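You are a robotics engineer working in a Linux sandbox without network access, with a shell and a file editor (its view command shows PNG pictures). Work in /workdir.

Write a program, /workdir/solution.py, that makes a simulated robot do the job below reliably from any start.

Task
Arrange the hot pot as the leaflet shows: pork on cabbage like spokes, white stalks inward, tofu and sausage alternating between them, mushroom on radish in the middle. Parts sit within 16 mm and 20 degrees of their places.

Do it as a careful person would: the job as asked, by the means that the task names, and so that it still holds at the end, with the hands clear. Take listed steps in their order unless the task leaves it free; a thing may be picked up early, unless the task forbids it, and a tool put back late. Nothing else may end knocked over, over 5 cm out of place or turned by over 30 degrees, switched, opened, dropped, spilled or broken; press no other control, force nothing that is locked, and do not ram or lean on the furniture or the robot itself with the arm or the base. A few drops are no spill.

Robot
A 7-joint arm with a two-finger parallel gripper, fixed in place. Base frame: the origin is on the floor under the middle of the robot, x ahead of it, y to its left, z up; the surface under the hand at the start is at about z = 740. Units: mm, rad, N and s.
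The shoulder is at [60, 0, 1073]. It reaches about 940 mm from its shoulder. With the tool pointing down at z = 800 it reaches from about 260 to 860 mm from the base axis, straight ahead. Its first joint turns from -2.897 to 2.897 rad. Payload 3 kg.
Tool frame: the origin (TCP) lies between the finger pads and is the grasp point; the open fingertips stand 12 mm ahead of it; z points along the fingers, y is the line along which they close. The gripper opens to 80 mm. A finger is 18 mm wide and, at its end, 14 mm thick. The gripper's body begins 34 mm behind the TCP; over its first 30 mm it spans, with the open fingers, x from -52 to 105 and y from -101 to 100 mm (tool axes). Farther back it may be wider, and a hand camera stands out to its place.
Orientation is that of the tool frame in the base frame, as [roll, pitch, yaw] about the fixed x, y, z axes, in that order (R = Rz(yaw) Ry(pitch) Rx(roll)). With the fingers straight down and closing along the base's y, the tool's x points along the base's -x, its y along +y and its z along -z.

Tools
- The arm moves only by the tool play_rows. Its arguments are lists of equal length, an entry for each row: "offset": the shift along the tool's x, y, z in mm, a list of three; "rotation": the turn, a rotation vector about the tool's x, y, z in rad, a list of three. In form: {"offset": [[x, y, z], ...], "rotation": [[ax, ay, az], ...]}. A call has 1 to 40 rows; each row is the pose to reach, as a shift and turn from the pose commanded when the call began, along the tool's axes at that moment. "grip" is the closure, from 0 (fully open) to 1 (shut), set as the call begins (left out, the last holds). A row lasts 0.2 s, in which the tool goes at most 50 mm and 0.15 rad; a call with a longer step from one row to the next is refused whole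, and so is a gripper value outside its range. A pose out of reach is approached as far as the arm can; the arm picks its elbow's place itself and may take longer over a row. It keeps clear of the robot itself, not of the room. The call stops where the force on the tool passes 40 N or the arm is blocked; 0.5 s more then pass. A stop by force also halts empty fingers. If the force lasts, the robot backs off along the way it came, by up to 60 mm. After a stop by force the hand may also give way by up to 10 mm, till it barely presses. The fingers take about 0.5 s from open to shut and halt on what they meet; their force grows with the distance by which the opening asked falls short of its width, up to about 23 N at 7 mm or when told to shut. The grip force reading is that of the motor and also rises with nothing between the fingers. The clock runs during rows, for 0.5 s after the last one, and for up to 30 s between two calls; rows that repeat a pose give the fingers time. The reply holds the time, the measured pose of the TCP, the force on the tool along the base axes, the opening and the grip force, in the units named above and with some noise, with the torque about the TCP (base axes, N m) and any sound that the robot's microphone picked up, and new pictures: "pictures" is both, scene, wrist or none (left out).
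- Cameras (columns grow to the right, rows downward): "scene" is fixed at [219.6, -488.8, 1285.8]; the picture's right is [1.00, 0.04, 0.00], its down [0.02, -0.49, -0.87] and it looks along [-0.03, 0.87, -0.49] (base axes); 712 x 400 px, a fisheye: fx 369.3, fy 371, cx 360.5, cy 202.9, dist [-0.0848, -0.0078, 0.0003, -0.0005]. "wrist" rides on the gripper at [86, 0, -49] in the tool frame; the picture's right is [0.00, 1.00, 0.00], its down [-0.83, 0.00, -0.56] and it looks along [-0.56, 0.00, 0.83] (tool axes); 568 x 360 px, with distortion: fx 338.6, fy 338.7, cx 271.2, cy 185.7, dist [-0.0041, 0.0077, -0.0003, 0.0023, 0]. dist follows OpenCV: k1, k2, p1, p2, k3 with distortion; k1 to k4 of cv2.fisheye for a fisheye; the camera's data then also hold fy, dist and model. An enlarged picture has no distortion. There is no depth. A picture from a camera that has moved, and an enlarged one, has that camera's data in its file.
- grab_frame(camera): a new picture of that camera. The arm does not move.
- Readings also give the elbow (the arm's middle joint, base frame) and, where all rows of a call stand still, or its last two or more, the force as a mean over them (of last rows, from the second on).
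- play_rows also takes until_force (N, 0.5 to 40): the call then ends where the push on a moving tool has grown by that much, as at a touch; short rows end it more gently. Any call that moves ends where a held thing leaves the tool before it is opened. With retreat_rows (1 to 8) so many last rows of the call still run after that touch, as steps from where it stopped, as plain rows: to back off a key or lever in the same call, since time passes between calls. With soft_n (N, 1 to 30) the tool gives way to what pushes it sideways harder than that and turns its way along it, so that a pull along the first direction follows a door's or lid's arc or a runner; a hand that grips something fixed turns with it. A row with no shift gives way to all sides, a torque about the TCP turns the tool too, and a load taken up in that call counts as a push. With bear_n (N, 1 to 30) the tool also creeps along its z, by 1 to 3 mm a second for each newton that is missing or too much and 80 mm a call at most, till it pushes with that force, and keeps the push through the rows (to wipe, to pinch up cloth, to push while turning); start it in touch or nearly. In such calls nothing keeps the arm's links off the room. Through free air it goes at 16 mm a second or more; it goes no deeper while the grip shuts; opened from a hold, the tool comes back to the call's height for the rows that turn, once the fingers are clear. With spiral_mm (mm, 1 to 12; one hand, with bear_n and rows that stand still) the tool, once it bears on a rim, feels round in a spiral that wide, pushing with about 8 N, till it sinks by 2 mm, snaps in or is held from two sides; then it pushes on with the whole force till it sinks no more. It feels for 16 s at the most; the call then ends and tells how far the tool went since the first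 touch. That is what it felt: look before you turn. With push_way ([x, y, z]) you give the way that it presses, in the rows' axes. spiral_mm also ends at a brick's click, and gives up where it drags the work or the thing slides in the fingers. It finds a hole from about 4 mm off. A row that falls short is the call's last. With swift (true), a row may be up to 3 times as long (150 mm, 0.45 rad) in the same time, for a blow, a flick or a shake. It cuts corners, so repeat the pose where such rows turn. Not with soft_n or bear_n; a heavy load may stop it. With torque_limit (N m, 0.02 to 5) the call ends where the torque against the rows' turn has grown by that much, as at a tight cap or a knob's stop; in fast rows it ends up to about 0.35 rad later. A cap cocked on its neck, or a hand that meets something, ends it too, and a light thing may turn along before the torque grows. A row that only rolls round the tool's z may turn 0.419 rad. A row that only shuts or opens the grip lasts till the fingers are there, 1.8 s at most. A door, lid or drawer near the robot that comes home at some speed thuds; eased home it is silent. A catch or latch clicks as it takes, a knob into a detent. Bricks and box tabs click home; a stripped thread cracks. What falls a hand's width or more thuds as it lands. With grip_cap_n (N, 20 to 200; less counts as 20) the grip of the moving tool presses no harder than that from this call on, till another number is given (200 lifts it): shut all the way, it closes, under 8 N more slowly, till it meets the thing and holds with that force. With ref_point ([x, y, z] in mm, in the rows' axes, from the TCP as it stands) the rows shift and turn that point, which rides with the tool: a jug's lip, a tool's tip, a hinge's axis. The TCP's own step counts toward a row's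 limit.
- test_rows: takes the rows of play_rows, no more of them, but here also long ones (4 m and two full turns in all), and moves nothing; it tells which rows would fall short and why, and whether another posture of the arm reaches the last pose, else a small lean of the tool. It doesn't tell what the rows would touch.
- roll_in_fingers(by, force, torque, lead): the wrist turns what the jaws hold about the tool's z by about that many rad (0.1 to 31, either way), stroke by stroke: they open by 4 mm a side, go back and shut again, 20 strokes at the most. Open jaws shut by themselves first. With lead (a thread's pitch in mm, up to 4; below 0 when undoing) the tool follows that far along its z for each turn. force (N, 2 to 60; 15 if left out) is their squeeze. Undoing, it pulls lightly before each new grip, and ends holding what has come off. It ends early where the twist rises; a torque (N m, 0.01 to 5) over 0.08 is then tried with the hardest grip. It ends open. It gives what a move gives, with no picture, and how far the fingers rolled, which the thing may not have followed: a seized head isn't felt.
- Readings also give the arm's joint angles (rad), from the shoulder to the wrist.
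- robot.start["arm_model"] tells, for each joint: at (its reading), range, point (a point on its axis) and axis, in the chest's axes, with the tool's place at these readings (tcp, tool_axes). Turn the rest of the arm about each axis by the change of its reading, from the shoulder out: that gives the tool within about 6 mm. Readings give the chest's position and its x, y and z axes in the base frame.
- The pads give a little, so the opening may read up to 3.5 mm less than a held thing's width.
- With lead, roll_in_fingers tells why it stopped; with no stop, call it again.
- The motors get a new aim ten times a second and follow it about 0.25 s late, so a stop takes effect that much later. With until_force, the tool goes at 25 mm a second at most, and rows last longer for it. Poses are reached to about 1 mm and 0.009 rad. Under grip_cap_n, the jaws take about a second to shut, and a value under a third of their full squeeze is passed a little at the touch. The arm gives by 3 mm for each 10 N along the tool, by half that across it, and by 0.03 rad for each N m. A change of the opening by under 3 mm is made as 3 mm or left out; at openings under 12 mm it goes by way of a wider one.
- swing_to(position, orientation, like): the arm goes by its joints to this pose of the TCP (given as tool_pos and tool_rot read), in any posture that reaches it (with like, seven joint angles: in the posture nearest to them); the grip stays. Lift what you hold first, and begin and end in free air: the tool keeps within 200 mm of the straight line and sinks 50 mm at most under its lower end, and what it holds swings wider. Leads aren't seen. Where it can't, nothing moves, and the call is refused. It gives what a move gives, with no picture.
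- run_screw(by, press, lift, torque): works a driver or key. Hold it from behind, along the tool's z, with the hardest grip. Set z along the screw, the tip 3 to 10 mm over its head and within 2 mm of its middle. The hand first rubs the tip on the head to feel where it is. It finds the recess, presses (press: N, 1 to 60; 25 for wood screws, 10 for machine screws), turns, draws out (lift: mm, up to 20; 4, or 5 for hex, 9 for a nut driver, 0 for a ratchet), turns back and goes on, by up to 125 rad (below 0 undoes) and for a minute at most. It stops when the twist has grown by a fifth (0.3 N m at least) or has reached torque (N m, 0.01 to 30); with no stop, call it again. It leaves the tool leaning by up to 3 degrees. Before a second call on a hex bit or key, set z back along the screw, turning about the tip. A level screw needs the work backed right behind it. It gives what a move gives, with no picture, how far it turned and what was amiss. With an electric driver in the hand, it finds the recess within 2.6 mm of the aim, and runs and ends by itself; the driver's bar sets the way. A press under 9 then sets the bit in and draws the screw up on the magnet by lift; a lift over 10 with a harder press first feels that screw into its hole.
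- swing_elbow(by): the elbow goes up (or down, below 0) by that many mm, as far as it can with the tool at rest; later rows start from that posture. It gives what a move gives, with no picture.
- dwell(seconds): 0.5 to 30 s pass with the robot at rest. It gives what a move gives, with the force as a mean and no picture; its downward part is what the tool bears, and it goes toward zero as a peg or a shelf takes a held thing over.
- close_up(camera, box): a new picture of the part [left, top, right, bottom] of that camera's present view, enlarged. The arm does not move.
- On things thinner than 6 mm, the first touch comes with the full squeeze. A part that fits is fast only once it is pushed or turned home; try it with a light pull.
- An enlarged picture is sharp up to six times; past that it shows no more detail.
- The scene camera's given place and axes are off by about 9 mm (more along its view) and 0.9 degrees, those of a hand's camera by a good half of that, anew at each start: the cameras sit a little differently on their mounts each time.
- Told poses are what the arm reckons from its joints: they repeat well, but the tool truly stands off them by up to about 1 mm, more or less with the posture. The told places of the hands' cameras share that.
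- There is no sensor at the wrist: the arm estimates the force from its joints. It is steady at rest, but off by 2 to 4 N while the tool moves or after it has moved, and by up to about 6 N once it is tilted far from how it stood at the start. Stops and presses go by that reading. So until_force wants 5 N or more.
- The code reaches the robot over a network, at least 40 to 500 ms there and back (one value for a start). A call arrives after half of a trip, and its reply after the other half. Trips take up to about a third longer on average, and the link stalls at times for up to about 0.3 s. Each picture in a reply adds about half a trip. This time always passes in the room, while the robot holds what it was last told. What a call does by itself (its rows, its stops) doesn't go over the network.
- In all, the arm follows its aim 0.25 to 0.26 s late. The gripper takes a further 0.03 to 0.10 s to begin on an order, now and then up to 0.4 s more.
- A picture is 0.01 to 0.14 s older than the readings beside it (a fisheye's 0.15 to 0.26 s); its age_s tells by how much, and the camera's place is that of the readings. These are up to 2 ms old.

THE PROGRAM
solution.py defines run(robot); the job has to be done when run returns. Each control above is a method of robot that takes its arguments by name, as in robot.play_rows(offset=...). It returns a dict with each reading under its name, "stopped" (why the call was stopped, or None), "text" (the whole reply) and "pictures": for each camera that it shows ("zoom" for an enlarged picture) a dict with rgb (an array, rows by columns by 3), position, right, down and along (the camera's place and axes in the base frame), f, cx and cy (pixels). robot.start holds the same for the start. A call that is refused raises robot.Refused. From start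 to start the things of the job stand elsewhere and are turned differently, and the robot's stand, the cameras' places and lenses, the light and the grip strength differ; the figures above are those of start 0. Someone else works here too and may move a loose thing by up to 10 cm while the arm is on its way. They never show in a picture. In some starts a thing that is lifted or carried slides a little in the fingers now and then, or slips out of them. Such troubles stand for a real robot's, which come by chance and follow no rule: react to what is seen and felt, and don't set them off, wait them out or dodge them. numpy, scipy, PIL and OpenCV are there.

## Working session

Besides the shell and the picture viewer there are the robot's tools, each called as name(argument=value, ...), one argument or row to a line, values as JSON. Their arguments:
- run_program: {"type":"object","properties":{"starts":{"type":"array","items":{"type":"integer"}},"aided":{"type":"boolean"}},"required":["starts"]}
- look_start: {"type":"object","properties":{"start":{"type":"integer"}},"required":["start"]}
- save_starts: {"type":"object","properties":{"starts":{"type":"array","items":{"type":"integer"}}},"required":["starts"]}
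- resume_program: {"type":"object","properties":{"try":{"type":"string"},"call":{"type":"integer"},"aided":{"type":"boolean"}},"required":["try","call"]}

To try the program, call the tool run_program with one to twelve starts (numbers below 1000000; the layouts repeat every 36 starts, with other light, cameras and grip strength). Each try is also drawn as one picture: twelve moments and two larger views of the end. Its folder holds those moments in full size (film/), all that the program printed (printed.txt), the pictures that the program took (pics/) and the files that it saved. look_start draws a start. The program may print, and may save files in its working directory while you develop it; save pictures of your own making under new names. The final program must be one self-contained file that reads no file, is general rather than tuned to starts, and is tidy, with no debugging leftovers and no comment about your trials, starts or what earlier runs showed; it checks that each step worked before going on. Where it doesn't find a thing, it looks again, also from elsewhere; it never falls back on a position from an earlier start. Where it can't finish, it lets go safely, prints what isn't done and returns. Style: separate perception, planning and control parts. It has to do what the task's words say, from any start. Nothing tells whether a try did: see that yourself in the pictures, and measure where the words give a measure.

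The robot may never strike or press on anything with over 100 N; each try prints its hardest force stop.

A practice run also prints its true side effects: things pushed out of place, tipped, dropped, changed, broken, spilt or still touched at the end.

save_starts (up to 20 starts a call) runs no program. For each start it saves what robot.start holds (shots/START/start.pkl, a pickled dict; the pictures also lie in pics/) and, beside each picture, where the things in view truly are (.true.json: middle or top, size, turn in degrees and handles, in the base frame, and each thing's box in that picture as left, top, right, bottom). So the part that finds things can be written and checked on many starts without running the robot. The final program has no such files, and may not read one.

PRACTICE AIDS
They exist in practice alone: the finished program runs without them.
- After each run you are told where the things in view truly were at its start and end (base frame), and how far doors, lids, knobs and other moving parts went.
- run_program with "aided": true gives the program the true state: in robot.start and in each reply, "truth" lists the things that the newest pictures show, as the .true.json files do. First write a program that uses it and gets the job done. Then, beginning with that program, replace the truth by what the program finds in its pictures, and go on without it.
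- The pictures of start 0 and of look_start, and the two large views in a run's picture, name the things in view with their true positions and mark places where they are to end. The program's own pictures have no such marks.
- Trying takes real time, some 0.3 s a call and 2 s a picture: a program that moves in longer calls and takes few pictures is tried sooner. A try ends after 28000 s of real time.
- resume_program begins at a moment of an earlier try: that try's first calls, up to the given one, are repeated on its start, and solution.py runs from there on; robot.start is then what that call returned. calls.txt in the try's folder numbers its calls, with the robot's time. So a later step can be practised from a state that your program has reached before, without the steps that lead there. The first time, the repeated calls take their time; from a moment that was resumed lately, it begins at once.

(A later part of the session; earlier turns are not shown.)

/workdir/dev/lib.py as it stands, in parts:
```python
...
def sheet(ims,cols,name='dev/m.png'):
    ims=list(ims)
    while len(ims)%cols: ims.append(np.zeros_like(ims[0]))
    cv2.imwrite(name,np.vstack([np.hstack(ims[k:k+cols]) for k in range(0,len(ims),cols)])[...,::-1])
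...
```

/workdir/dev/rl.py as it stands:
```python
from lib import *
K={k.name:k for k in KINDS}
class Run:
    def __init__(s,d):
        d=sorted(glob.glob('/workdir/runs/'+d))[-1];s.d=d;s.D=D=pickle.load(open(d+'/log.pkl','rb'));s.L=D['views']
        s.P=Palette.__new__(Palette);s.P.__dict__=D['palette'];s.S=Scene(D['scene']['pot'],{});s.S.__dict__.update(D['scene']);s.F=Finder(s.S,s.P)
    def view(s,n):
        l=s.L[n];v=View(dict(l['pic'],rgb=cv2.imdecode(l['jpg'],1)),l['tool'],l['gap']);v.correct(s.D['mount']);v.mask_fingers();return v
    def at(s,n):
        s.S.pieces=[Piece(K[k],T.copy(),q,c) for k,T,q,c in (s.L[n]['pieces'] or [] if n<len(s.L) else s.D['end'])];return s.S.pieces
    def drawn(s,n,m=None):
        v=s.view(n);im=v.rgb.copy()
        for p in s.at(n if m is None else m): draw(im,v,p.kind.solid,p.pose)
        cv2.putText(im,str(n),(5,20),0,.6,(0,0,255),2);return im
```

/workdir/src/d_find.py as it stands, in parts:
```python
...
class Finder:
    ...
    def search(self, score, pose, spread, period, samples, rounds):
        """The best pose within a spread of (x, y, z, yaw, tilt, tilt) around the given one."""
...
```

```bash
cd /workdir; for d in runs/013_* runs/020_* runs/021_* runs/022_*; do echo "== $d"; grep -h "mush" $d/log.txt $d/printed.txt 2>/dev/null | grep -v "bearings\|look\|END" | cut -c1-260 | head -14; done
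```

```text
== runs/013_start44
== runs/013_start8
== runs/020_start11
 284.5 TEST mush s [45, 41.5] 44.6:0.1@1.1 41.6:0.1@1.3 41.6:0.0@0.9
 289.7 TEST mush s [45, 41.5] 44.6:0.0@1.1 41.6:0.0@1.4 41.6:0.0@0.8
 294.4 TEST mush s [45, 41.5] 44.6:0.1@1.0 41.6:0.1@0.9 41.6:0.1@0.8
 299.2 TEST mush s [45, 41.5] 44.6:0.1@1.0 41.6:0.1@0.9 41.6:0.1@0.9
 304.4 TEST mush s [45, 41.5] 44.6:0.1@1.1 41.6:0.1@1.4 41.6:0.0@0.8
 309.5 TEST mush s [45, 41.5] 44.6:0.0@1.0 41.6:0.0@1.4 41.6:0.0@0.9
 313.5 TEST mush m [41] 40.7:0.1@1.3 40.7:0.0@0.8
 317.6 TEST mush m [41] 40.7:0.1@1.2 40.7:0.1@0.9
 321.7 TEST mush m [41] 40.7:0.1@1.2 40.7:0.2@0.9
 325.8 TEST mush m [41] 40.7:0.1@1.3 40.7:0.1@0.9
 329.8 TEST mush m [41] 40.7:0.1@1.3 40.7:0.1@0.8
 333.7 TEST mush m [41] 40.7:0.0@1.0 40.7:0.1@0.9
 337.5 TEST mush s [42] 41.6:0.0@1.0 41.6:0.1@0.9
 341.4 TEST mush s [42] 41.6:0.1@1.1 41.6:0.0@0.9
== runs/020_start9
 287.5 TEST mush s [45, 41.5] 44.9:0.0@1.1 !37.1:19.1@1.2 41.2:0.1@0.8
 292.9 TEST mush s [45, 41.5] 45.2:0.1@1.1 41.2:0.2@1.3 41.2:0.1@1.0
 298.2 TEST mush s [45, 41.5] 45.2:0.0@1.0 41.2:0.1@1.4 41.2:0.1@0.9
 303.5 TEST mush s [45, 41.5] 45.2:0.1@1.1 41.2:0.1@1.4 41.2:0.0@0.9
 307.9 TEST mush s [45, 41.5] 45.2:0.1@1.0 41.2:0.1@0.9 41.2:0.1@0.8
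 312.6 TEST mush s [45, 41.5] 45.2:0.0@1.0 41.2:0.0@0.9 41.2:0.0@0.8
 316.8 TEST mush m [41] 41.2:0.1@1.3 41.2:0.0@0.9
 320.9 TEST mush m [41] 41.2:0.1@1.3 41.2:0.0@0.9
 324.9 TEST mush m [41] 41.2:0.0@1.3 41.2:0.1@0.8
 329.0 TEST mush m [41] 41.2:0.1@1.0 41.2:0.0@0.9
 333.0 TEST mush m [41] 41.2:0.1@1.3 41.2:0.1@0.8
 337.1 TEST mush m [41] 41.2:0.1@1.2 41.2:0.0@0.9
 341.0 TEST mush s [42] 42.3:0.0@1.1 42.3:0.1@0.9
 344.9 TEST mush s [42] 42.3:0.1@1.1 42.3:0.0@0.9
== runs/021_start11
 110.1 TEST mush s [39] 39.5:11.8@1.1 !38.4:0.7@0.7
 113.8 TEST mush s [39] 38.6:0.1@1.1 38.6:0.1@0.9
 117.7 TEST mush s [39] 38.6:0.1@1.1 38.6:0.0@0.9
 121.7 TEST mush s [39] 38.6:0.1@1.0 38.6:0.1@0.9
 125.4 TEST mush s [39] 38.6:0.0@1.0 38.6:0.1@0.9
 129.2 TEST mush s [39] 38.6:0.2@1.0 38.6:0.1@0.9
 133.1 TEST mush s [39] 38.6:0.2@1.0 38.6:0.0@0.9
 137.0 TEST mush s [39] 38.6:0.0@1.0 38.6:0.0@0.9
 140.9 TEST mush s [39] 38.6:0.0@1.1 38.6:0.0@0.9
 144.8 TEST mush s [39] 38.6:0.0@1.1 38.6:0.1@0.9
 148.6 TEST mush s [38] 37.6:0.9@1.1 37.6:0.8@0.8
 152.5 TEST mush s [38] 37.8:0.7@1.0 37.8:0.6@0.9
 156.3 TEST mush s [38] 37.8:0.4@1.1 37.8:0.1@0.8
 160.2 TEST mush s [38] 37.8:0.3@1.0 37.8:0.3@0.9
== runs/021_start8
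  95.2 TEST mush s [39] 40.1:10.7@1.7 40.1:10.3@0.8
  99.1 TEST mush s [39] !38.4:0.0@1.4 39.1:1.5@0.8
 103.2 TEST mush s [39] 38.9:0.0@1.7 38.9:0.0@0.7
 106.9 TEST mush s [39] 38.9:0.1@0.9 38.9:0.0@0.8
 110.3 TEST mush s [39] 38.9:0.1@1.0 38.9:0.1@0.7
 113.9 TEST mush s [39] 38.9:0.0@1.0 38.9:0.1@0.7
 117.4 TEST mush s [39] 38.9:0.1@1.0 38.9:0.0@0.8
 120.6 TEST mush s [39] 38.9:0.1@0.9 38.9:0.1@0.8
 124.0 TEST mush s [39] 38.9:0.0@1.0 38.9:0.2@0.7
 127.3 TEST mush s [39] 38.9:0.2@0.9 38.9:0.1@0.8
 130.7 TEST mush s [38] 38.0:0.8@0.9 38.0:0.2@0.8
 134.1 TEST mush s [38] 38.0:0.0@1.0 38.0:0.0@0.7
 137.6 TEST mush s [38] 38.0:0.0@1.0 38.0:0.0@0.8
 141.0 TEST mush s [38] 38.0:0.1@0.9 38.0:0.0@0.8
== runs/021_start9
 103.7 TEST mush s [39] 40.0:11.7@1.1 40.3:9.9@1.4
 108.2 TEST mush s [39] 40.0:9.8@1.8 40.0:9.9@0.8
 112.8 TEST mush s [39] 40.6:8.3@1.7 40.6:8.1@0.9
 117.2 TEST mush s [39] !39.7:5.9@1.8 !39.1:2.5@0.7
 121.1 TEST mush s [39] !35.4:22.1@1.2 39.1:0.9@0.8
 129.6 TEST mush s [39] 39.4:0.4@5.7 39.4:0.6@0.8
 138.1 TEST mush s [39] 39.4:0.2@5.6 39.4:0.0@0.9
 141.9 TEST mush s [39] 39.4:0.0@1.1 39.4:0.1@0.8
 145.8 TEST mush s [39] 39.4:0.1@1.1 39.4:0.1@0.8
 149.8 TEST mush s [39] 39.4:0.1@1.2 39.4:0.1@0.9
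 153.9 TEST mush s [38] 36.8:4.4@1.2 36.8:4.3@0.9
 157.7 TEST mush s [38] 38.3:1.6@1.0 38.3:1.8@0.9
 161.9 TEST mush s [38] 36.8:4.3@1.2 36.8:4.5@0.9
 165.8 TEST mush s [38] 38.3:0.6@1.1 38.3:1.2@0.8
== runs/022_start11
 108.6 TEST mush s [41.5] 40.5:4.3 40.5:4.5
 111.6 TEST mush s [41.5] 41.6:1.5 41.6:1.8
 114.6 TEST mush s [41] 41.2:2.2 41.2:2.4
 119.7 TEST mush s [41] !36.3:21.0 41.0:0.0
 127.3 TEST mush s [41] 41.0:0.0 41.0:0.1
 132.0 TEST mush s [41] 41.4:1.0 41.4:0.1
 135.7 TEST mush s [41] 41.2:0.0 41.2:0.0
== runs/022_start8
 107.2 TEST mush s [37.5] 38.9:10.8 38.6:11.1 38.6:10.7 38.6:11.2 38.6:11.0 38.6:11.2 38.6:11.2 38.6:11.4 38.6:10.6 38.6:11.0 38.6:11.3 38.6:10.9 38.6:11.6 38.6:10.7 38.6:11.1 38.6:11.3 38.6:11.3 38.6:11.1 38.6:11.0 38.6:11.2 38.6:11.1
 111.3 TEST mush s [37.5] 38.9:10.2 38.6:10.2 38.6:10.5
 115.4 TEST mush s [37.5] 38.9:9.8 38.9:9.3 38.9:9.5
 119.8 TEST mush s [37.5] 38.9:9.4 38.9:9.8 38.9:9.9
 124.0 TEST mush s [37.5] 38.6:10.9 38.6:10.7 38.6:10.6
 128.1 TEST mush s [37.5] 38.6:11.0 38.6:11.1 38.6:11.0
== runs/022_start9
 118.7 TEST mush s [37.5] 39.7:13.4 39.7:12.6 39.7:12.8 39.7:12.4 39.7:12.8 39.7:12.3 39.7:12.7 39.7:12.9 39.7:12.4 39.7:11.9 39.7:12.5 39.7:12.5 39.7:12.6 39.7:12.5 39.7:12.5 39.7:12.4 39.7:12.6 39.7:12.6 39.7:12.5 39.7:12.2 39.7:12.9
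 123.3 TEST mush s [37.5] 39.4:11.6 39.4:11.8 39.4:12.2
 127.8 TEST mush s [37.5] 39.4:10.3 39.4:10.1 39.4:10.3
 132.2 TEST mush s [37.5] 39.4:10.5 39.4:10.3 39.4:10.4
 136.7 TEST mush s [37.5] 39.1:11.5 39.1:11.6 39.1:12.3
 140.5 TEST mush s [37.5] 39.4:10.7 39.4:10.2 39.4:10.2
```

```bash
cd /workdir; python3 - <<'E'
import glob,re
for d in sorted(glob.glob('runs/01[4-9]_*')+glob.glob('runs/023_*')):
    try: L=open(d+'/log.txt').read().split('\n')
    except: continue
    cur=None; out={}
    for i,l in enumerate(L):
        m=re.search(r'FILL (\w+)',l)
        if m: cur=m.group(1)
        m=re.search(r'fingers ([\d.]+) -> ([\d.]+) ([\d.]+)N',l)
        if m and cur:
            a,g,f=map(float,m.groups())
            sp='left the tool' in L[i-1]
            if f>0.4 or sp: out.setdefault(cur,[]).append((a,g,f,sp))
    ks=[f/(g-a) for k in ('tofu','radish','sausage','cabbage') for a,g,f,sp in out.get(k,[]) if g-a>1.2 and not sp]
    if not ks: continue
    ks.sort()
    print(d[5:], 'k %.1f'%ks[len(ks)//2], 'mush',' '.join('%s%.1f>%.1f:%.1f'%('!'*sp,a,g,f) for a,g,f,sp in out.get('mushroom',[])), '| pork spikes',sum(x[3] for x in out.get('pork',[])),'/',len(out.get('pork',[])))
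E
```

```text
014_start1 k 4.8 mush 41.0>41.7:2.4 | pork spikes 1 / 7
014_start19 k 5.4 mush 41.0>41.6:3.3 | pork spikes 0 / 6
014_start2 k 2.6 mush 41.0>41.8:3.0 | pork spikes 0 / 6
014_start6 k 4.2 mush 41.0>41.6:3.4 | pork spikes 1 / 6
014_start7 k 5.8 mush !41.0>41.0:1.8 | pork spikes 0 / 6
014_start8 k 7.5 mush 41.0>41.6:3.4 | pork spikes 6 / 6
016_start0 k 3.1 mush 41.0>42.0:2.5 | pork spikes 0 / 6
016_start4 k 2.3 mush 41.0>42.0:3.0 | pork spikes 0 / 6
016_start5 k 4.3 mush 41.0>41.5:2.7 | pork spikes 1 / 6
016_start6 k 4.2 mush 41.0>42.1:3.2 | pork spikes 0 / 5
017_start4 k 2.3 mush 41.0>42.0:2.2 | pork spikes 1 / 6
018_start6 k 3.9 mush 41.0>41.6:2.7 | pork spikes 1 / 6
019_start10 k 6.0 mush 41.0>41.6:2.1 41.0>41.4:2.8 41.0>41.8:3.9 41.0>41.8:2.8 41.0>41.8:3.3 41.0>41.4:3.7 | pork spikes 0 / 12
019_start11 k 7.1 mush 41.0>41.2:5.1 !41.0>40.9:5.6 | pork spikes 5 / 5
019_start12 k 3.8 mush 41.0>41.6:3.0 | pork spikes 0 / 8
019_start9 k 6.7 mush !41.0>41.5:0.1 !39.3>39.7:0.5 38.0>38.3:3.1 | pork spikes 8 / 9
023_start39 k 2.9 mush 37.3>39.9:7.1 | pork spikes 0 / 6
023_start42 k 3.6 mush 37.3>39.3:9.5 | pork spikes 0 / 6
023_start43 k 6.1 mush 37.3>39.2:13.4 | pork spikes 5 / 9
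023_start49 k 3.1 mush 37.3>40.0:8.1 | pork spikes 0 / 6
023_start50 k 5.7 mush 37.3>39.4:13.0 | pork spikes 0 / 6
023_start51 k 8.1 mush !37.3>36.9:0.5 37.3>37.5:3.4 !37.3>37.2:0.8 | pork spikes 6 / 7
023_start52 k 2.6 mush 37.3>40.0:6.6 | pork spikes 0 / 6
023_start53 k 3.6 mush 37.3>40.0:9.8 | pork spikes 0 / 6
023_start54 k 4.4 mush 37.3>39.9:11.5 | pork spikes 2 / 10
023_start55 k 3.4 mush 37.3>39.8:7.6 | pork spikes 0 / 6
023_start56 k 7.6 mush 37.3>38.5:13.8 | pork spikes 6 / 6
023_start57 k 7.4 mush 37.3>39.2:12.1 | pork spikes 6 / 6
```

```bash
cd /workdir; cp solution.py dev/solution_023.py; cat > dev/mk_exp.sh <<'E'
#!/bin/bash
# mk_exp.sh "python body"
cat > /workdir/solution.py <<EOF
import time, numpy as np
def run(robot):
    out = []
    def rd(r, tag=''):
        out.append('%s%s%.1f:%.1f' % (tag, '!' * bool(r['stopped']), r['finger_gap'], r['gripper_force'])); return r
    def go(g, n=1, **k):
        t = robot.play_rows(offset=[[0, 0, 0]], rotation=[[0, 0, 0]], grip=1 - g / 80, **k); rd(t, '[%s]' % g)
        for _ in range(n): rd(robot.play_rows(offset=[[0, 0, 0]], rotation=[[0, 0, 0]]))
    def mv(*o): robot.play_rows(offset=[list(o)], rotation=[[0, 0, 0]])
    $1
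    print(' '.join(out))
EOF
E
chmod +x dev/mk_exp.sh; dev/mk_exp.sh "go(37.3,2); go(60,0)"; python3 - <<'E'
import sys; sys.path.insert(0,'dev')
from rl import *
R=Run('023_start51')
for n in (89,90,91,92):
    print(n,R.L[n]['by'],[ (t) for t in (R.L[n]['truth'] or []) if 'shii' in str(t)[:60]])
sheet([R.drawn(n,91) for n in (89,90,91,92)],2)
E
```

```text
89 look []
90 look []
91 carry []
92 look []
```

resume_program(
  try="023_start51",
  call=397,
  aided=true,
)

```text
start 51: the program ran to its end; ended at 711 s after 4 calls; force stops 0; side effects: hp shiitake0 broken; picture: runs/024_start51/film.png
truly, at the start (base frame, mm): shallow pot middle [516.0, 383.0, 765.0], turned -44.0 degrees; cabbage stack middle [61.0, 566.0, 756.0], turned 17.0 degrees; pork slice middle [532.0, 82.0, 756.0], turned 114.0 degrees; tofu cube middle [805.0, 24.0, 758.0], turned 63.0 degrees; cabbage stack middle [189.0, 509.0, 760.0], turned 41.0 degrees; pork slice middle [638.0, 48.0, 758.0], turned 46.0 degrees; tofu cube middle [754.0, 163.0, 764.0], turned -43.0 degrees; cabbage stack middle [268.0, 454.0, 760.0], turned 40.0 degrees; pork slice middle [709.0, -65.0, 755.0], turned 125.0 degrees; tofu cube middle [797.0, 126.0, 764.0], turned 69.0 degrees; cabbage stack middle [213.0, 690.0, 760.0], turned 43.0 degrees; pork slice middle [898.0, 137.0, 757.0], turned 129.0 degrees; blood sausage slice middle [708.0, 234.0, 762.0], turned 164.0 degrees; cabbage stack middle [262.0, 619.0, 760.0], turned 109.0 degrees; pork slice middle [657.0, 162.0, 758.0], turned 122.0 degrees; blood sausage slice middle [831.0, 179.0, 762.0], turned 156.0 degrees
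truly, at the end (base frame, mm): shallow pot middle [516.0, 383.0, 765.0], turned -44.0 degrees; cabbage stack middle [457.0, 439.0, 754.0], turned 138.0 degrees; tofu cube middle [619.0, 359.0, 758.0], turned -105.0 degrees; tofu cube middle [488.0, 480.0, 758.0], turned 16.0 degrees; cabbage stack middle [577.0, 326.0, 754.0], turned -43.0 degrees; cabbage stack middle [534.0, 463.0, 754.0], turned 77.0 degrees; pork slice middle [898.0, 137.0, 757.0], turned 129.0 degrees; cabbage stack middle [598.0, 408.0, 754.0], turned 16.0 degrees; blood sausage slice middle [586.0, 455.0, 756.0], turned 77.0 degrees; radish round middle [516.0, 384.0, 755.0], turned -20.0 degrees; shiitake mushroom middle [308.0, 684.0, 761.0], turned -49.0 degrees; vegetable board middle [256.0, 576.0, 746.0], turned -45.0 degrees; folded t-shirt middle [89.0, 1008.0, 770.0], turned -44.0 degrees; folded t-shirt middle [92.0, 1016.0, 750.0], turned -46.0 degrees; red t-shirt middle [-55.0, 853.0, 760.0], its own corners (two of the hem, then the upper outer ends) [[-101.0, 837.0, 741.0], [-76.0, 856.0, 742.0], [-120.0, 831.0, 743.0], [5.0, 836.0, 741.0]], the middle of its top edge [-98.0, 907.0, 742.0], 28% lying open; leaflet middle [718.0, 596.0, 873.0], turned -38.0 degrees
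[37.3]!36.3:2.3 36.9:0.3 36.9:0.5 [60]59.8:0.0
```

View /workdir/dev/m.png

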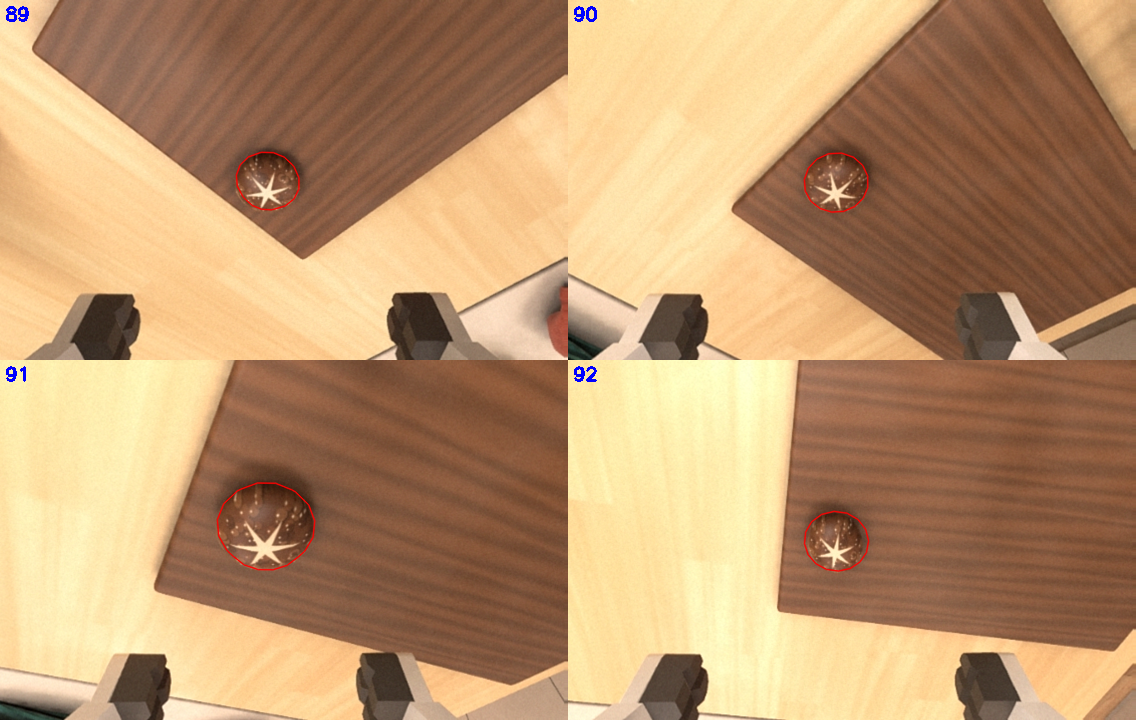

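```bash
cd /workdir; dev/mk_exp.sh "mv(0,0,3); go(37.3,2); go(60,0); go(37.3,2); go(60,0)"
```

```text
(no output)
```

resume_program(
  try="023_start51",
  call=397,
  aided=true,
)

```text
start 51: the program ran to its end; ended at 714 s after 9 calls; force stops 0; side effects: hp shiitake0 broken; picture: runs/025_start51/film.png
truly, at the start (base frame, mm): shallow pot middle [516.0, 383.0, 765.0], turned -44.0 degrees; cabbage stack middle [61.0, 566.0, 756.0], turned 17.0 degrees; pork slice middle [532.0, 82.0, 756.0], turned 114.0 degrees; tofu cube middle [805.0, 24.0, 758.0], turned 63.0 degrees; cabbage stack middle [189.0, 509.0, 760.0], turned 41.0 degrees; pork slice middle [638.0, 48.0, 758.0], turned 46.0 degrees; tofu cube middle [754.0, 163.0, 764.0], turned -43.0 degrees; cabbage stack middle [268.0, 454.0, 760.0], turned 40.0 degrees; pork slice middle [709.0, -65.0, 755.0], turned 125.0 degrees; tofu cube middle [797.0, 126.0, 764.0], turned 69.0 degrees; cabbage stack middle [213.0, 690.0, 760.0], turned 43.0 degrees; pork slice middle [898.0, 137.0, 757.0], turned 129.0 degrees; blood sausage slice middle [708.0, 234.0, 762.0], turned 164.0 degrees; cabbage stack middle [262.0, 619.0, 760.0], turned 109.0 degrees; pork slice middle [657.0, 162.0, 758.0], turned 122.0 degrees; blood sausage slice middle [831.0, 179.0, 762.0], turned 156.0 degrees
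truly, at the end (base frame, mm): shallow pot middle [516.0, 383.0, 765.0], turned -44.0 degrees; cabbage stack middle [457.0, 439.0, 754.0], turned 138.0 degrees; tofu cube middle [619.0, 359.0, 758.0], turned -105.0 degrees; tofu cube middle [488.0, 480.0, 758.0], turned 16.0 degrees; cabbage stack middle [577.0, 326.0, 754.0], turned -43.0 degrees; cabbage stack middle [534.0, 463.0, 754.0], turned 77.0 degrees; pork slice middle [898.0, 137.0, 757.0], turned 129.0 degrees; cabbage stack middle [598.0, 408.0, 754.0], turned 16.0 degrees; blood sausage slice middle [586.0, 455.0, 756.0], turned 77.0 degrees; radish round middle [516.0, 384.0, 755.0], turned -20.0 degrees; shiitake mushroom middle [308.0, 684.0, 761.0], turned -49.0 degrees; vegetable board middle [256.0, 576.0, 746.0], turned -45.0 degrees; folded t-shirt middle [89.0, 1008.0, 770.0], turned -44.0 degrees; folded t-shirt middle [92.0, 1016.0, 750.0], turned -46.0 degrees; red t-shirt middle [-55.0, 853.0, 760.0], its own corners (two of the hem, then the upper outer ends) [[-101.0, 837.0, 741.0], [-76.0, 856.0, 742.0], [-120.0, 831.0, 743.0], [5.0, 836.0, 741.0]], the middle of its top edge [-98.0, 907.0, 742.0], 28% lying open; leaflet middle [718.0, 596.0, 873.0], turned -38.0 degrees
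[37.3]36.9:39.0 !37.2:0.1 37.2:0.1 [60]60.1:0.0 [37.3]37.2:0.0 37.2:0.0 37.2:0.0 [60]60.1:0.1
```

```bash
cd /workdir; dev/mk_exp.sh "go(37.3,2,grip_cap_n=20); go(60,0); go(37.3,2); go(60,0)"
```

```text
(no output)
```

resume_program(
  try="023_start51",
  call=397,
  aided=true,
)

```text
start 51: the program ran to its end; ended at 716 s after 8 calls; force stops 0; side effects: none; picture: runs/026_start51/film.png
truly, at the start (base frame, mm): shallow pot middle [516.0, 383.0, 765.0], turned -44.0 degrees; cabbage stack middle [61.0, 566.0, 756.0], turned 17.0 degrees; pork slice middle [532.0, 82.0, 756.0], turned 114.0 degrees; tofu cube middle [805.0, 24.0, 758.0], turned 63.0 degrees; cabbage stack middle [189.0, 509.0, 760.0], turned 41.0 degrees; pork slice middle [638.0, 48.0, 758.0], turned 46.0 degrees; tofu cube middle [754.0, 163.0, 764.0], turned -43.0 degrees; cabbage stack middle [268.0, 454.0, 760.0], turned 40.0 degrees; pork slice middle [709.0, -65.0, 755.0], turned 125.0 degrees; tofu cube middle [797.0, 126.0, 764.0], turned 69.0 degrees; cabbage stack middle [213.0, 690.0, 760.0], turned 43.0 degrees; pork slice middle [898.0, 137.0, 757.0], turned 129.0 degrees; blood sausage slice middle [708.0, 234.0, 762.0], turned 164.0 degrees; cabbage stack middle [262.0, 619.0, 760.0], turned 109.0 degrees; pork slice middle [657.0, 162.0, 758.0], turned 122.0 degrees; blood sausage slice middle [831.0, 179.0, 762.0], turned 156.0 degrees
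truly, at the end (base frame, mm): shallow pot middle [516.0, 383.0, 765.0], turned -44.0 degrees; cabbage stack middle [457.0, 439.0, 754.0], turned 138.0 degrees; tofu cube middle [619.0, 359.0, 758.0], turned -105.0 degrees; tofu cube middle [488.0, 480.0, 758.0], turned 16.0 degrees; cabbage stack middle [577.0, 326.0, 754.0], turned -43.0 degrees; cabbage stack middle [534.0, 463.0, 754.0], turned 77.0 degrees; pork slice middle [898.0, 137.0, 757.0], turned 129.0 degrees; cabbage stack middle [598.0, 408.0, 754.0], turned 16.0 degrees; blood sausage slice middle [586.0, 455.0, 756.0], turned 77.0 degrees; radish round middle [516.0, 384.0, 755.0], turned -20.0 degrees; shiitake mushroom middle [308.0, 684.0, 761.0], turned -48.0 degrees; vegetable board middle [256.0, 576.0, 746.0], turned -45.0 degrees; folded t-shirt middle [89.0, 1008.0, 770.0], turned -44.0 degrees; folded t-shirt middle [92.0, 1016.0, 750.0], turned -46.0 degrees; red t-shirt middle [-55.0, 853.0, 760.0], its own corners (two of the hem, then the upper outer ends) [[-101.0, 837.0, 741.0], [-76.0, 856.0, 742.0], [-120.0, 831.0, 743.0], [5.0, 836.0, 741.0]], the middle of its top edge [-98.0, 907.0, 742.0], 28% lying open; leaflet middle [718.0, 596.0, 873.0], turned -38.0 degrees
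[37.3]38.8:14.8 38.8:14.3 38.8:14.9 [60]59.8:0.1 [37.3]38.8:12.7 38.8:12.6 38.8:12.8 [60]59.5:0.0
```

```bash
cd /workdir; dev/mk_exp.sh "go(36.0,2); go(60,0); go(36.0,2); go(60,0)"
```

```text
(no output)
```

resume_program(
  try="023_start51",
  call=397,
  aided=true,
)

```text
start 51: the program ran to its end; ended at 715 s after 8 calls; force stops 0; side effects: hp shiitake0 broken; picture: runs/027_start51/film.png
truly, at the start (base frame, mm): shallow pot middle [516.0, 383.0, 765.0], turned -44.0 degrees; cabbage stack middle [61.0, 566.0, 756.0], turned 17.0 degrees; pork slice middle [532.0, 82.0, 756.0], turned 114.0 degrees; tofu cube middle [805.0, 24.0, 758.0], turned 63.0 degrees; cabbage stack middle [189.0, 509.0, 760.0], turned 41.0 degrees; pork slice middle [638.0, 48.0, 758.0], turned 46.0 degrees; tofu cube middle [754.0, 163.0, 764.0], turned -43.0 degrees; cabbage stack middle [268.0, 454.0, 760.0], turned 40.0 degrees; pork slice middle [709.0, -65.0, 755.0], turned 125.0 degrees; tofu cube middle [797.0, 126.0, 764.0], turned 69.0 degrees; cabbage stack middle [213.0, 690.0, 760.0], turned 43.0 degrees; pork slice middle [898.0, 137.0, 757.0], turned 129.0 degrees; blood sausage slice middle [708.0, 234.0, 762.0], turned 164.0 degrees; cabbage stack middle [262.0, 619.0, 760.0], turned 109.0 degrees; pork slice middle [657.0, 162.0, 758.0], turned 122.0 degrees; blood sausage slice middle [831.0, 179.0, 762.0], turned 156.0 degrees
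truly, at the end (base frame, mm): shallow pot middle [516.0, 383.0, 765.0], turned -44.0 degrees; cabbage stack middle [457.0, 439.0, 754.0], turned 138.0 degrees; tofu cube middle [619.0, 359.0, 758.0], turned -105.0 degrees; tofu cube middle [488.0, 480.0, 758.0], turned 16.0 degrees; cabbage stack middle [577.0, 326.0, 754.0], turned -43.0 degrees; cabbage stack middle [534.0, 463.0, 754.0], turned 77.0 degrees; pork slice middle [898.0, 137.0, 757.0], turned 129.0 degrees; cabbage stack middle [598.0, 408.0, 754.0], turned 16.0 degrees; blood sausage slice middle [586.0, 455.0, 756.0], turned 77.0 degrees; radish round middle [516.0, 384.0, 755.0], turned -20.0 degrees; shiitake mushroom middle [308.0, 684.0, 761.0], turned -49.0 degrees; vegetable board middle [256.0, 576.0, 746.0], turned -45.0 degrees; folded t-shirt middle [89.0, 1008.0, 770.0], turned -44.0 degrees; folded t-shirt middle [92.0, 1016.0, 750.0], turned -46.0 degrees; red t-shirt middle [-55.0, 853.0, 760.0], its own corners (two of the hem, then the upper outer ends) [[-101.0, 837.0, 741.0], [-76.0, 856.0, 742.0], [-120.0, 831.0, 743.0], [5.0, 836.0, 741.0]], the middle of its top edge [-98.0, 907.0, 742.0], 28% lying open; leaflet middle [718.0, 596.0, 873.0], turned -38.0 degrees
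[36.0]37.2:12.2 37.2:12.0 37.2:12.1 [60]60.1:0.0 [36.0]37.5:11.0 37.5:10.6 37.5:10.5 [60]59.5:0.0
```

```bash
cd /workdir; ls runs | grep "01[23]_"; ls dev/*grip*; grep -n "cap" dev/x_grip*.py | cut -c1-220; for d in runs/013_start8 runs/013_start44; do echo == $d; grep -h "TEST\|mus " $d/log.txt $d/printed.txt | grep -v "bearings\|look\|END" | cut -c1-330 | head -24; done
```

```text
012_start2
012_start3
013_start44
013_start8
dev/x_grip.py
dev/x_grip2.py
dev/x_grip3.py
dev/x_grip.py:17:                    for cap in (20, 200):
dev/x_grip.py:18:                        cook.arm.stand(grip=1 - g / 80, grip_cap_n=cap); r = cook.arm.reading; a = (r['finger_gap'], r['gripper_force'])
dev/x_grip.py:20:                        out.append('%s%s>%.1f:%.1f/%.1f:%.1f' % (g, 'c' * (cap == 20), *a, r['finger_gap'], r['gripper_force']))
dev/x_grip2.py:10:        else: A.stand(grip=1 - g / 80, grip_cap_n=20 if mode == 'c' else 200)
dev/x_grip2.py:21:                A.stand(grip=1 - move.opening / 80, grip_cap_n=200)
dev/x_grip2.py:25:        A.stand(grip=1 - move.opening / 80, grip_cap_n=200); A.rise()
== runs/013_start8
 102.0 TEST cab(445,126,760 y-0 t0 q1.05) 35c>36.5:14.6/36.5:14.4 35>37.0:13.4/37.0:13.2 34c>36.5:16.7/36.5:17.2 34>36.5:16.3/36.5:16.6 33c>36.5:17.5/36.5:16.4 33>35.7:18.4/35.7:18.7 20c>35.7:18.1/35.7:17.4 20>30.9:37.3/29.8:38.4
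 145.2 TEST por(425,-465,758 y2 t0 q0.90) 30c>29.2:1.2/29.2:2.0 30>28.8:1.9/28.8:1.6 30c>25.0:18.3/30.4:0.0 30>30.4:0.0/30.4:0.1 29c>27.3:1.9/30.2:0.1 29>27.3:2.1/27.3:2.0 29c>27.3:1.7/30.2:0.1 29>30.2:0.0/30.2:0.1
 185.6 TEST por(426,-390,758 y2 t0 q0.82) 56c>54.6:2.5/54.6:2.6 56>54.6:2.7/54.6:2.7 55c>55.4:0.2/54.4:1.2 55>53.5:2.3/53.5:1.6 55c>55.0:1.4/55.0:1.2 55>53.3:1.8/53.3:2.2 54c>52.5:3.2/52.3:3.1 54>52.5:2.5/52.5:2.5
 230.2 TEST por(295,-388,758 y22 t0 q0.92) 29c>23.5:16.2/28.6:0.0 29>28.6:0.1/28.6:0.0 28c>28.1:1.9/28.1:1.8 28>28.3:0.9/28.3:0.8 28c>28.3:1.3/28.3:1.5 28>28.3:0.1/28.3:0.5
 287.4 TEST por(301,-472,758 y-162 t0 q0.90) 27c>26.0:5.6/26.0:5.9 27>26.2:5.5/26.2:5.5 26c>26.2:6.0/26.0:5.5 26>25.4:4.8/25.4:4.8 25c>25.4:5.3/25.4:5.0 25>25.0:0.1/25.0:0.1 24c>23.1:4.7/22.3:2.3 24>22.3:3.2/22.3:1.9 22c>20.4:4.1/21.8:1.2 22>22.5:1.2/22.5:1.7 20c>18.9:33.0/19.9:0.0 20>20.4:0.8/20.4:1.5
 348.5 TEST por(434,-599,753 y167 t24 q0.74) 52c>50.0:6.4/52.3:1.6 52>49.4:3.2/51.2:2.0 50c>43.5:12.1/50.2:1.8 50>47.9:2.8/49.6:1.9 48c>48.3:0.3/48.3:2.5 48>46.0:3.2/48.1:0.8 46c>46.6:3.3/46.4:3.3 46>46.0:0.0/46.2:0.2 44c>42.0:4.4/44.1:1.8 44>41.8:3.8/44.5:0.5 40c>40.3:0.1/37.0:22.3 40>38.0:4.6/39.5:3.7
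 386.0 TEST rad(653,230,749 y112 t0 q0.78) 53c>53.5:14.6/53.5:3.8 53>53.8:7.8/53.8:8.3 52c>53.1:11.9/53.1:11.4 52>53.3:11.5/53.3:11.2 40c>52.7:16.8/52.7:16.7 40>51.7:37.5/51.7:38.1
 442.8 TEST mus(547,271,763 y-82 t6 q0.76) 41c>40.9:6.2/39.9:4.9 41>41.4:0.2/41.4:0.2 40c>39.9:1.2/39.9:1.2 40>39.9:0.0/39.9:0.3 39c>41.2:0.1/38.6:2.6 39>39.1:0.7/39.1:1.3 37c>37.4:8.5/37.2:0.3 37>37.4:0.0/37.4:0.1 35c>35.3:5.1/35.3:5.5 35>35.3:4.7/35.3:4.8 32c>33.6:14.6/33.8:12.3 32>33.8:12.8/33.8:12.5
 487.8 TEST tof(495,-390,764 y-88 t0 q1.07) 30.5c>31.1:10.5/30.2:37.0 30.5>31.5:7.7/31.5:8.1 30.5c>31.3:8.1/31.3:8.7 30.5>31.5:5.3/31.5:5.3 30c>31.5:6.2/31.5:6.0 30>31.3:8.6/31.3:8.9 30c>31.1:10.0/31.1:10.1 30>31.3:9.6/31.3:9.6
 546.7 TEST tof(487,-493,764 y93 t0 q1.13) 29c>30.9:14.1/30.9:13.9 29>30.9:13.5/30.9:13.9 28c>30.7:17.9/30.7:18.0 28>30.7:20.4/30.7:20.6 27c>30.7:18.3/30.7:17.6 27>30.4:24.3/30.4:24.9 26c>30.7:18.2/30.7:18.2 26>30.0:32.2/30.0:31.6 25c>30.7:17.6/30.7:17.5 25>30.0:35.7/30.0:36.5 24c>30.7:18.1/30.7:17.8 24>30.0:36.8/30.0:36.4 20c>3
 591.0 TEST sau(555,-377,762 y54 t0 q0.92) 31c>33.2:0.0/31.5:5.4 31>31.7:4.3/31.7:3.9 30c>31.1:10.8/31.3:8.4 30>31.3:8.5/31.3:8.7 29c>30.7:12.9/30.7:11.9 29>30.9:11.0/30.9:11.2 20c>30.2:17.0/30.2:18.6 20>28.3:31.2/28.3:31.0
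== runs/013_start44
 104.6 TEST cab(445,125,760 y-0 t0 q1.03) 35c>37.0:12.0/37.0:12.4 35>37.0:10.9/37.0:10.7 34c>36.6:17.5/36.6:16.8 34>36.6:15.7/36.6:16.4 33c>36.6:18.1/36.6:19.0 33>36.6:20.0/36.6:19.8 20c>36.6:17.1/36.6:16.5 20>32.9:31.8/32.6:31.9
 149.4 TEST por(425,-466,760 y2 t4 q0.96) 30c>29.2:2.1/29.2:1.9 30>29.2:1.3/29.2:2.1 30c>29.2:2.4/29.2:2.7 30>29.2:1.5/29.2:2.3 29c>29.2:2.5/29.2:1.7 29>30.0:1.9/27.4:2.0 29c>28.9:0.8/28.9:0.4 29>27.8:1.3/27.8:1.2
 192.9 TEST por(426,-391,758 y1 t0 q0.87) 56c>55.1:2.2/54.8:2.6 56>53.6:4.1/56.2:2.4 55c>48.5:9.7/55.1:0.2 55>53.3:2.4/52.9:2.7 55c>53.6:2.3/53.6:1.4 55>48.1:9.5/49.6:3.0 54c>52.2:2.7/53.6:0.1 54>51.8:3.0/54.4:0.1
 238.9 TEST por(295,-389,758 y23 t0 q0.92) 29c>27.4:4.3/27.4:3.7 29>28.5:2.8/28.5:2.7 28c>27.8:0.0/28.1:0.7 28>28.5:0.9/28.5:1.4 28c>28.1:2.7/28.1:2.9 28>28.5:0.2/28.5:0.8
 294.1 TEST por(301,-473,758 y-162 t0 q0.88) 27c>26.3:5.7/26.3:5.8 27>27.0:0.0/27.4:0.8 26c>25.2:2.8/24.8:2.2 26>25.2:2.1/25.2:2.1 25c>24.8:2.3/24.4:2.8 25>25.2:1.9/25.2:1.5 24c>22.9:5.6/22.9:5.8 24>23.7:0.0/24.1:1.4 22c>17.8:16.0/21.8:2.2 22>22.2:0.0/22.6:0.1 20c>20.4:2.4/20.0:2.3 20>18.5:2.3/20.4:2.2
 350.1 TEST por(433,-600,755 y166 t22 q0.72) 52c>52.2:6.0/52.2:0.0 52>52.2:1.7/51.4:1.6 50c>48.8:4.0/48.8:3.2 50>49.2:2.7/49.2:3.1 48c>48.5:4.9/48.5:4.7 48>42.9:14.8/48.1:0.0 46c>44.8:3.7/44.8:4.0 46>45.9:0.2/45.9:0.4 44c>44.4:0.1/44.4:0.1 44>44.4:0.0/44.4:0.1 40c>41.8:0.0/41.8:0.1 40>40.0:0.1/40.0:0.6
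 389.3 TEST rad(654,230,749 y113 t0 q0.98) 53c>53.6:11.7/54.0:6.5 53>53.6:7.6/53.6:7.9 52c>53.3:10.8/53.3:10.7 52>53.6:9.0/53.6:9.1 40c>52.9:17.9/52.5:17.9 40>51.8:31.7/51.8:32.7
 445.0 TEST mus(548,271,763 y74 t8 q0.74) 41c>41.4:0.0/41.4:0.0 41>41.4:0.0/41.4:0.0 40c>41.4:0.1/41.4:0.0 40>39.2:4.0/39.2:3.9 39c>41.1:0.1/39.2:3.4 39>38.1:21.7/39.2:0.2 37c>36.6:28.7/37.4:0.4 37>36.3:4.0/36.3:3.7 35c>32.6:23.3/32.6:22.5 35>32.2:22.9/35.1:7.3 32c>33.3:9.9/33.3:10.3 32>33.7:7.9/33.7:8.6
 490.3 TEST tof(487,-494,764 y93 t0 q1.13) 30.5c>31.1:12.4/31.4:6.9 30.5>31.4:6.8/31.4:6.5 30.5c>31.1:12.2/31.4:6.5 30.5>31.4:6.8/31.4:6.9 30c>31.1:8.6/31.1:9.0 30>31.1:8.6/31.1:8.1 30c>31.1:8.6/31.1:8.6 30>31.1:8.5/31.1:9.0
 552.4 TEST tof(495,-391,764 y2 t0 q1.08) 29c>31.1:12.9/31.1:12.6 29>31.1:12.3/31.1:11.8 28c>30.7:16.6/30.7:17.0 28>30.7:15.4/30.7:15.8 27c>30.7:19.0/30.7:18.7 27>30.3:20.7/30.3:21.0 26c>30.7:19.3/30.7:18.7 26>30.3:30.2/30.3:30.7 25c>30.7:18.3/30.7:19.1 25>30.3:30.4/30.3:30.7 24c>30.7:18.6/30.7:18.3 24>30.3:31.0/30.3:30.8 20c>30
 595.8 TEST sau(555,-378,762 y-107 t0 q0.93) 31c>31.1:30.0/29.6:26.7 31>31.8:3.6/31.8:3.4 30c>31.1:7.1/31.1:7.2 30>31.1:7.9/31.1:7.4 29c>30.7:10.1/30.7:10.6 29>30.7:10.3/30.7:10.4 20c>30.0:18.5/30.0:18.1 20>29.2:29.1/29.2:28.6
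```

```bash
cd /workdir; dev/mk_exp.sh "mv(0,0,3); go(25,4,grip_cap_n=20); go(60,0)"
```

```text
(no output)
```

resume_program(
  try="023_start51",
  call=397,
  aided=true,
)

```text
start 51: the program ran to its end; ended at 713 s after 7 calls; force stops 0; side effects: hp shiitake0 broken; picture: runs/028_start51/film.png
truly, at the start (base frame, mm): shallow pot middle [516.0, 383.0, 765.0], turned -44.0 degrees; cabbage stack middle [61.0, 566.0, 756.0], turned 17.0 degrees; pork slice middle [532.0, 82.0, 756.0], turned 114.0 degrees; tofu cube middle [805.0, 24.0, 758.0], turned 63.0 degrees; cabbage stack middle [189.0, 509.0, 760.0], turned 41.0 degrees; pork slice middle [638.0, 48.0, 758.0], turned 46.0 degrees; tofu cube middle [754.0, 163.0, 764.0], turned -43.0 degrees; cabbage stack middle [268.0, 454.0, 760.0], turned 40.0 degrees; pork slice middle [709.0, -65.0, 755.0], turned 125.0 degrees; tofu cube middle [797.0, 126.0, 764.0], turned 69.0 degrees; cabbage stack middle [213.0, 690.0, 760.0], turned 43.0 degrees; pork slice middle [898.0, 137.0, 757.0], turned 129.0 degrees; blood sausage slice middle [708.0, 234.0, 762.0], turned 164.0 degrees; cabbage stack middle [262.0, 619.0, 760.0], turned 109.0 degrees; pork slice middle [657.0, 162.0, 758.0], turned 122.0 degrees; blood sausage slice middle [831.0, 179.0, 762.0], turned 156.0 degrees
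truly, at the end (base frame, mm): shallow pot middle [516.0, 383.0, 765.0], turned -44.0 degrees; cabbage stack middle [457.0, 439.0, 754.0], turned 138.0 degrees; tofu cube middle [619.0, 359.0, 758.0], turned -105.0 degrees; tofu cube middle [488.0, 480.0, 758.0], turned 16.0 degrees; cabbage stack middle [577.0, 326.0, 754.0], turned -43.0 degrees; cabbage stack middle [534.0, 463.0, 754.0], turned 77.0 degrees; pork slice middle [898.0, 137.0, 757.0], turned 129.0 degrees; cabbage stack middle [598.0, 408.0, 754.0], turned 16.0 degrees; blood sausage slice middle [586.0, 455.0, 756.0], turned 77.0 degrees; radish round middle [516.0, 384.0, 755.0], turned -20.0 degrees; shiitake mushroom middle [308.0, 684.0, 761.0], turned -48.0 degrees; vegetable board middle [256.0, 576.0, 746.0], turned -45.0 degrees; folded t-shirt middle [89.0, 1008.0, 770.0], turned -44.0 degrees; folded t-shirt middle [92.0, 1016.0, 750.0], turned -46.0 degrees; red t-shirt middle [-55.0, 853.0, 760.0], its own corners (two of the hem, then the upper outer ends) [[-101.0, 837.0, 741.0], [-76.0, 856.0, 742.0], [-120.0, 831.0, 743.0], [5.0, 836.0, 741.0]], the middle of its top edge [-98.0, 907.0, 742.0], 28% lying open; leaflet middle [718.0, 596.0, 873.0], turned -38.0 degrees
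[25]39.1:15.0 36.9:17.5 36.9:17.5 36.9:17.3 36.9:16.7 [60]59.8:0.1
```

```bash
cd /workdir; dev/mk_exp.sh "mv(0,0,3); go(37.3,2,grip_cap_n=20); go(60,0); go(37.3,2); go(60,0); go(37.3,2); go(60,0); go(37.3,2); go(60,0)"
```

```text
(no output)
```

resume_program(
  try="023_start51",
  call=397,
  aided=true,
)

```text
start 51: the program ran to its end; ended at 726 s after 17 calls; force stops 0; side effects: none; picture: runs/029_start51/film.png
truly, at the start (base frame, mm): shallow pot middle [516.0, 383.0, 765.0], turned -44.0 degrees; cabbage stack middle [61.0, 566.0, 756.0], turned 17.0 degrees; pork slice middle [532.0, 82.0, 756.0], turned 114.0 degrees; tofu cube middle [805.0, 24.0, 758.0], turned 63.0 degrees; cabbage stack middle [189.0, 509.0, 760.0], turned 41.0 degrees; pork slice middle [638.0, 48.0, 758.0], turned 46.0 degrees; tofu cube middle [754.0, 163.0, 764.0], turned -43.0 degrees; cabbage stack middle [268.0, 454.0, 760.0], turned 40.0 degrees; pork slice middle [709.0, -65.0, 755.0], turned 125.0 degrees; tofu cube middle [797.0, 126.0, 764.0], turned 69.0 degrees; cabbage stack middle [213.0, 690.0, 760.0], turned 43.0 degrees; pork slice middle [898.0, 137.0, 757.0], turned 129.0 degrees; blood sausage slice middle [708.0, 234.0, 762.0], turned 164.0 degrees; cabbage stack middle [262.0, 619.0, 760.0], turned 109.0 degrees; pork slice middle [657.0, 162.0, 758.0], turned 122.0 degrees; blood sausage slice middle [831.0, 179.0, 762.0], turned 156.0 degrees
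truly, at the end (base frame, mm): shallow pot middle [516.0, 383.0, 765.0], turned -44.0 degrees; cabbage stack middle [457.0, 439.0, 754.0], turned 138.0 degrees; tofu cube middle [619.0, 359.0, 758.0], turned -105.0 degrees; tofu cube middle [488.0, 480.0, 758.0], turned 16.0 degrees; cabbage stack middle [577.0, 326.0, 754.0], turned -43.0 degrees; cabbage stack middle [534.0, 463.0, 754.0], turned 77.0 degrees; pork slice middle [898.0, 137.0, 757.0], turned 129.0 degrees; cabbage stack middle [598.0, 408.0, 754.0], turned 16.0 degrees; blood sausage slice middle [586.0, 455.0, 756.0], turned 77.0 degrees; radish round middle [516.0, 384.0, 755.0], turned -20.0 degrees; shiitake mushroom middle [308.0, 684.0, 761.0], turned -48.0 degrees; vegetable board middle [256.0, 576.0, 746.0], turned -45.0 degrees; folded t-shirt middle [89.0, 1008.0, 770.0], turned -44.0 degrees; folded t-shirt middle [92.0, 1016.0, 750.0], turned -46.0 degrees; red t-shirt middle [-55.0, 853.0, 760.0], its own corners (two of the hem, then the upper outer ends) [[-101.0, 837.0, 741.0], [-76.0, 856.0, 742.0], [-120.0, 831.0, 743.0], [5.0, 836.0, 741.0]], the middle of its top edge [-98.0, 907.0, 742.0], 28% lying open; leaflet middle [718.0, 596.0, 873.0], turned -38.0 degrees
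[37.3]39.1:15.0 39.1:14.4 39.1:14.8 [60]60.1:0.1 [37.3]38.8:13.0 38.8:13.5 38.8:13.2 [60]59.8:0.1 [37.3]38.8:12.8 38.8:12.8 38.8:13.2 [60]59.5:0.0 [37.3]38.8:11.7 38.8:12.1 38.8:12.0 [60]59.8:0.0
```

```bash
cd /workdir; dev/mk_exp.sh "mv(0,0,3); go(36.8,2,grip_cap_n=20); go(60,0)"; grep -n "^ *851.5\|^ *834.3" runs/023_start5[67]/log.txt; grep " 851.5 " runs/023_start56/calls.txt;  grep " 834.3 " runs/023_start57/calls.txt; grep -h TEST runs/020_*/log.txt | grep pork | cut -c1-100 | awk '{print $3,$4,$5,$6}' | sort | uniq -c
```

```text
runs/023_start56/log.txt:110: 851.5   down [ 0.6 -0.4  0.6] F [0.3, 0.2, -1.2] grip 60.0 0.0 q3 0.5
runs/023_start57/log.txt:119: 834.3   down [ 0.8  0.2 -0.4] F [0.0, -0.6, -0.6] grip 60.0 0.0 q3 -0.4
395 851.5 s play_rows
416 834.3 s play_rows
      1 pork c [57] !55.9:2.2@1.7
      1 pork c [57] !56.0:0.5@1.6
      1 pork c [57] !56.2:1.6@1.8
      1 pork c [57] !56.3:1.4@1.6
      1 pork c [57] !56.4:1.4@1.9
      1 pork c [57] !56.6:2.4@1.9
      1 pork c [57] !57.1:0.7@1.8
      1 pork c [57] 55.7:1.7@1.7
      1 pork m [57] !54.9:2.2@1.2
      1 pork m [57] !55.7:1.8@1.1
      1 pork m [57] !55.9:2.1@1.0
      1 pork m [57] !57.2:2.4@1.3
      1 pork m [57] 55.4:2.7@1.5
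      1 pork m [57] 57.4:0.8@2.0
      2 pork m [57] 58.3:0.0@2.0
      1 pork r [57] !54.9:1.7@1.0
      1 pork r [57] !55.1:1.7@1.1
      1 pork r [57] !56.8:0.8@1.2
      1 pork r [57] 55.4:2.1@1.8
      1 pork r [57] 57.1:1.1@1.7
      1 pork r [57] 57.2:2.0@1.7
      1 pork r [57] 57.4:1.3@1.9
      1 pork r [57] 58.0:0.1@1.9
      1 pork s [54] !51.6:3.7@1.1
      1 pork s [54] !52.2:3.6@1.1
      1 pork s [54] !52.5:2.9@1.2
      1 pork s [54] !52.6:3.9@1.3
      1 pork s [54] 54.1:2.8@1.1
      1 pork s [54] 54.3:2.5@1.0
      1 pork s [57] !54.5:3.0@1.0
      1 pork s [57] !55.1:2.0@1.1
      1 pork s [57] !55.1:2.6@1.1
      1 pork s [57] !55.7:2.1@1.1
      1 pork s [57] !56.0:1.3@1.2
      1 pork s [57] !56.0:2.4@1.1
      1 pork s [57] !56.8:1.0@1.3
      1 pork s [57] !57.1:1.4@1.2
      1 pork s [59] !57.6:1.5@1.1
      1 pork s [59] !58.7:0.8@1.1
      1 pork s [59] 51.9:8.4@0.9
      1 pork s [59] 57.1:0.9@1.0
      1 pork s [59] 59.1:1.3@1.2
      1 pork s [59] 59.2:0.0@1.5
      1 pork s [59] 59.2:0.3@1.7
      1 pork s [59] 59.7:1.7@1.8
      8 pork s [60.5, 57]
      8 pork s [63, 60,
```

resume_program(
  try="023_start51",
  call=397,
  aided=true,
)

```text
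start 51: the program ran to its end; ended at 712 s after 5 calls; force stops 0; side effects: none; picture: runs/030_start51/film.png
truly, at the start (base frame, mm): shallow pot middle [516.0, 383.0, 765.0], turned -44.0 degrees; cabbage stack middle [61.0, 566.0, 756.0], turned 17.0 degrees; pork slice middle [532.0, 82.0, 756.0], turned 114.0 degrees; tofu cube middle [805.0, 24.0, 758.0], turned 63.0 degrees; cabbage stack middle [189.0, 509.0, 760.0], turned 41.0 degrees; pork slice middle [638.0, 48.0, 758.0], turned 46.0 degrees; tofu cube middle [754.0, 163.0, 764.0], turned -43.0 degrees; cabbage stack middle [268.0, 454.0, 760.0], turned 40.0 degrees; pork slice middle [709.0, -65.0, 755.0], turned 125.0 degrees; tofu cube middle [797.0, 126.0, 764.0], turned 69.0 degrees; cabbage stack middle [213.0, 690.0, 760.0], turned 43.0 degrees; pork slice middle [898.0, 137.0, 757.0], turned 129.0 degrees; blood sausage slice middle [708.0, 234.0, 762.0], turned 164.0 degrees; cabbage stack middle [262.0, 619.0, 760.0], turned 109.0 degrees; pork slice middle [657.0, 162.0, 758.0], turned 122.0 degrees; blood sausage slice middle [831.0, 179.0, 762.0], turned 156.0 degrees
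truly, at the end (base frame, mm): shallow pot middle [516.0, 383.0, 765.0], turned -44.0 degrees; cabbage stack middle [457.0, 439.0, 754.0], turned 138.0 degrees; tofu cube middle [619.0, 359.0, 758.0], turned -105.0 degrees; tofu cube middle [488.0, 480.0, 758.0], turned 16.0 degrees; cabbage stack middle [577.0, 326.0, 754.0], turned -43.0 degrees; cabbage stack middle [534.0, 463.0, 754.0], turned 77.0 degrees; pork slice middle [898.0, 137.0, 757.0], turned 129.0 degrees; cabbage stack middle [598.0, 408.0, 754.0], turned 16.0 degrees; blood sausage slice middle [586.0, 455.0, 756.0], turned 77.0 degrees; radish round middle [516.0, 384.0, 755.0], turned -20.0 degrees; shiitake mushroom middle [308.0, 684.0, 761.0], turned -48.0 degrees; vegetable board middle [256.0, 576.0, 746.0], turned -45.0 degrees; folded t-shirt middle [89.0, 1008.0, 770.0], turned -44.0 degrees; folded t-shirt middle [92.0, 1016.0, 750.0], turned -46.0 degrees; red t-shirt middle [-55.0, 853.0, 760.0], its own corners (two of the hem, then the upper outer ends) [[-101.0, 837.0, 741.0], [-76.0, 856.0, 742.0], [-120.0, 831.0, 743.0], [5.0, 836.0, 741.0]], the middle of its top edge [-98.0, 907.0, 742.0], 28% lying open; leaflet middle [718.0, 596.0, 873.0], turned -38.0 degrees
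[36.8]39.1:15.0 38.4:12.2 38.4:12.6 [60]60.5:0.1
```

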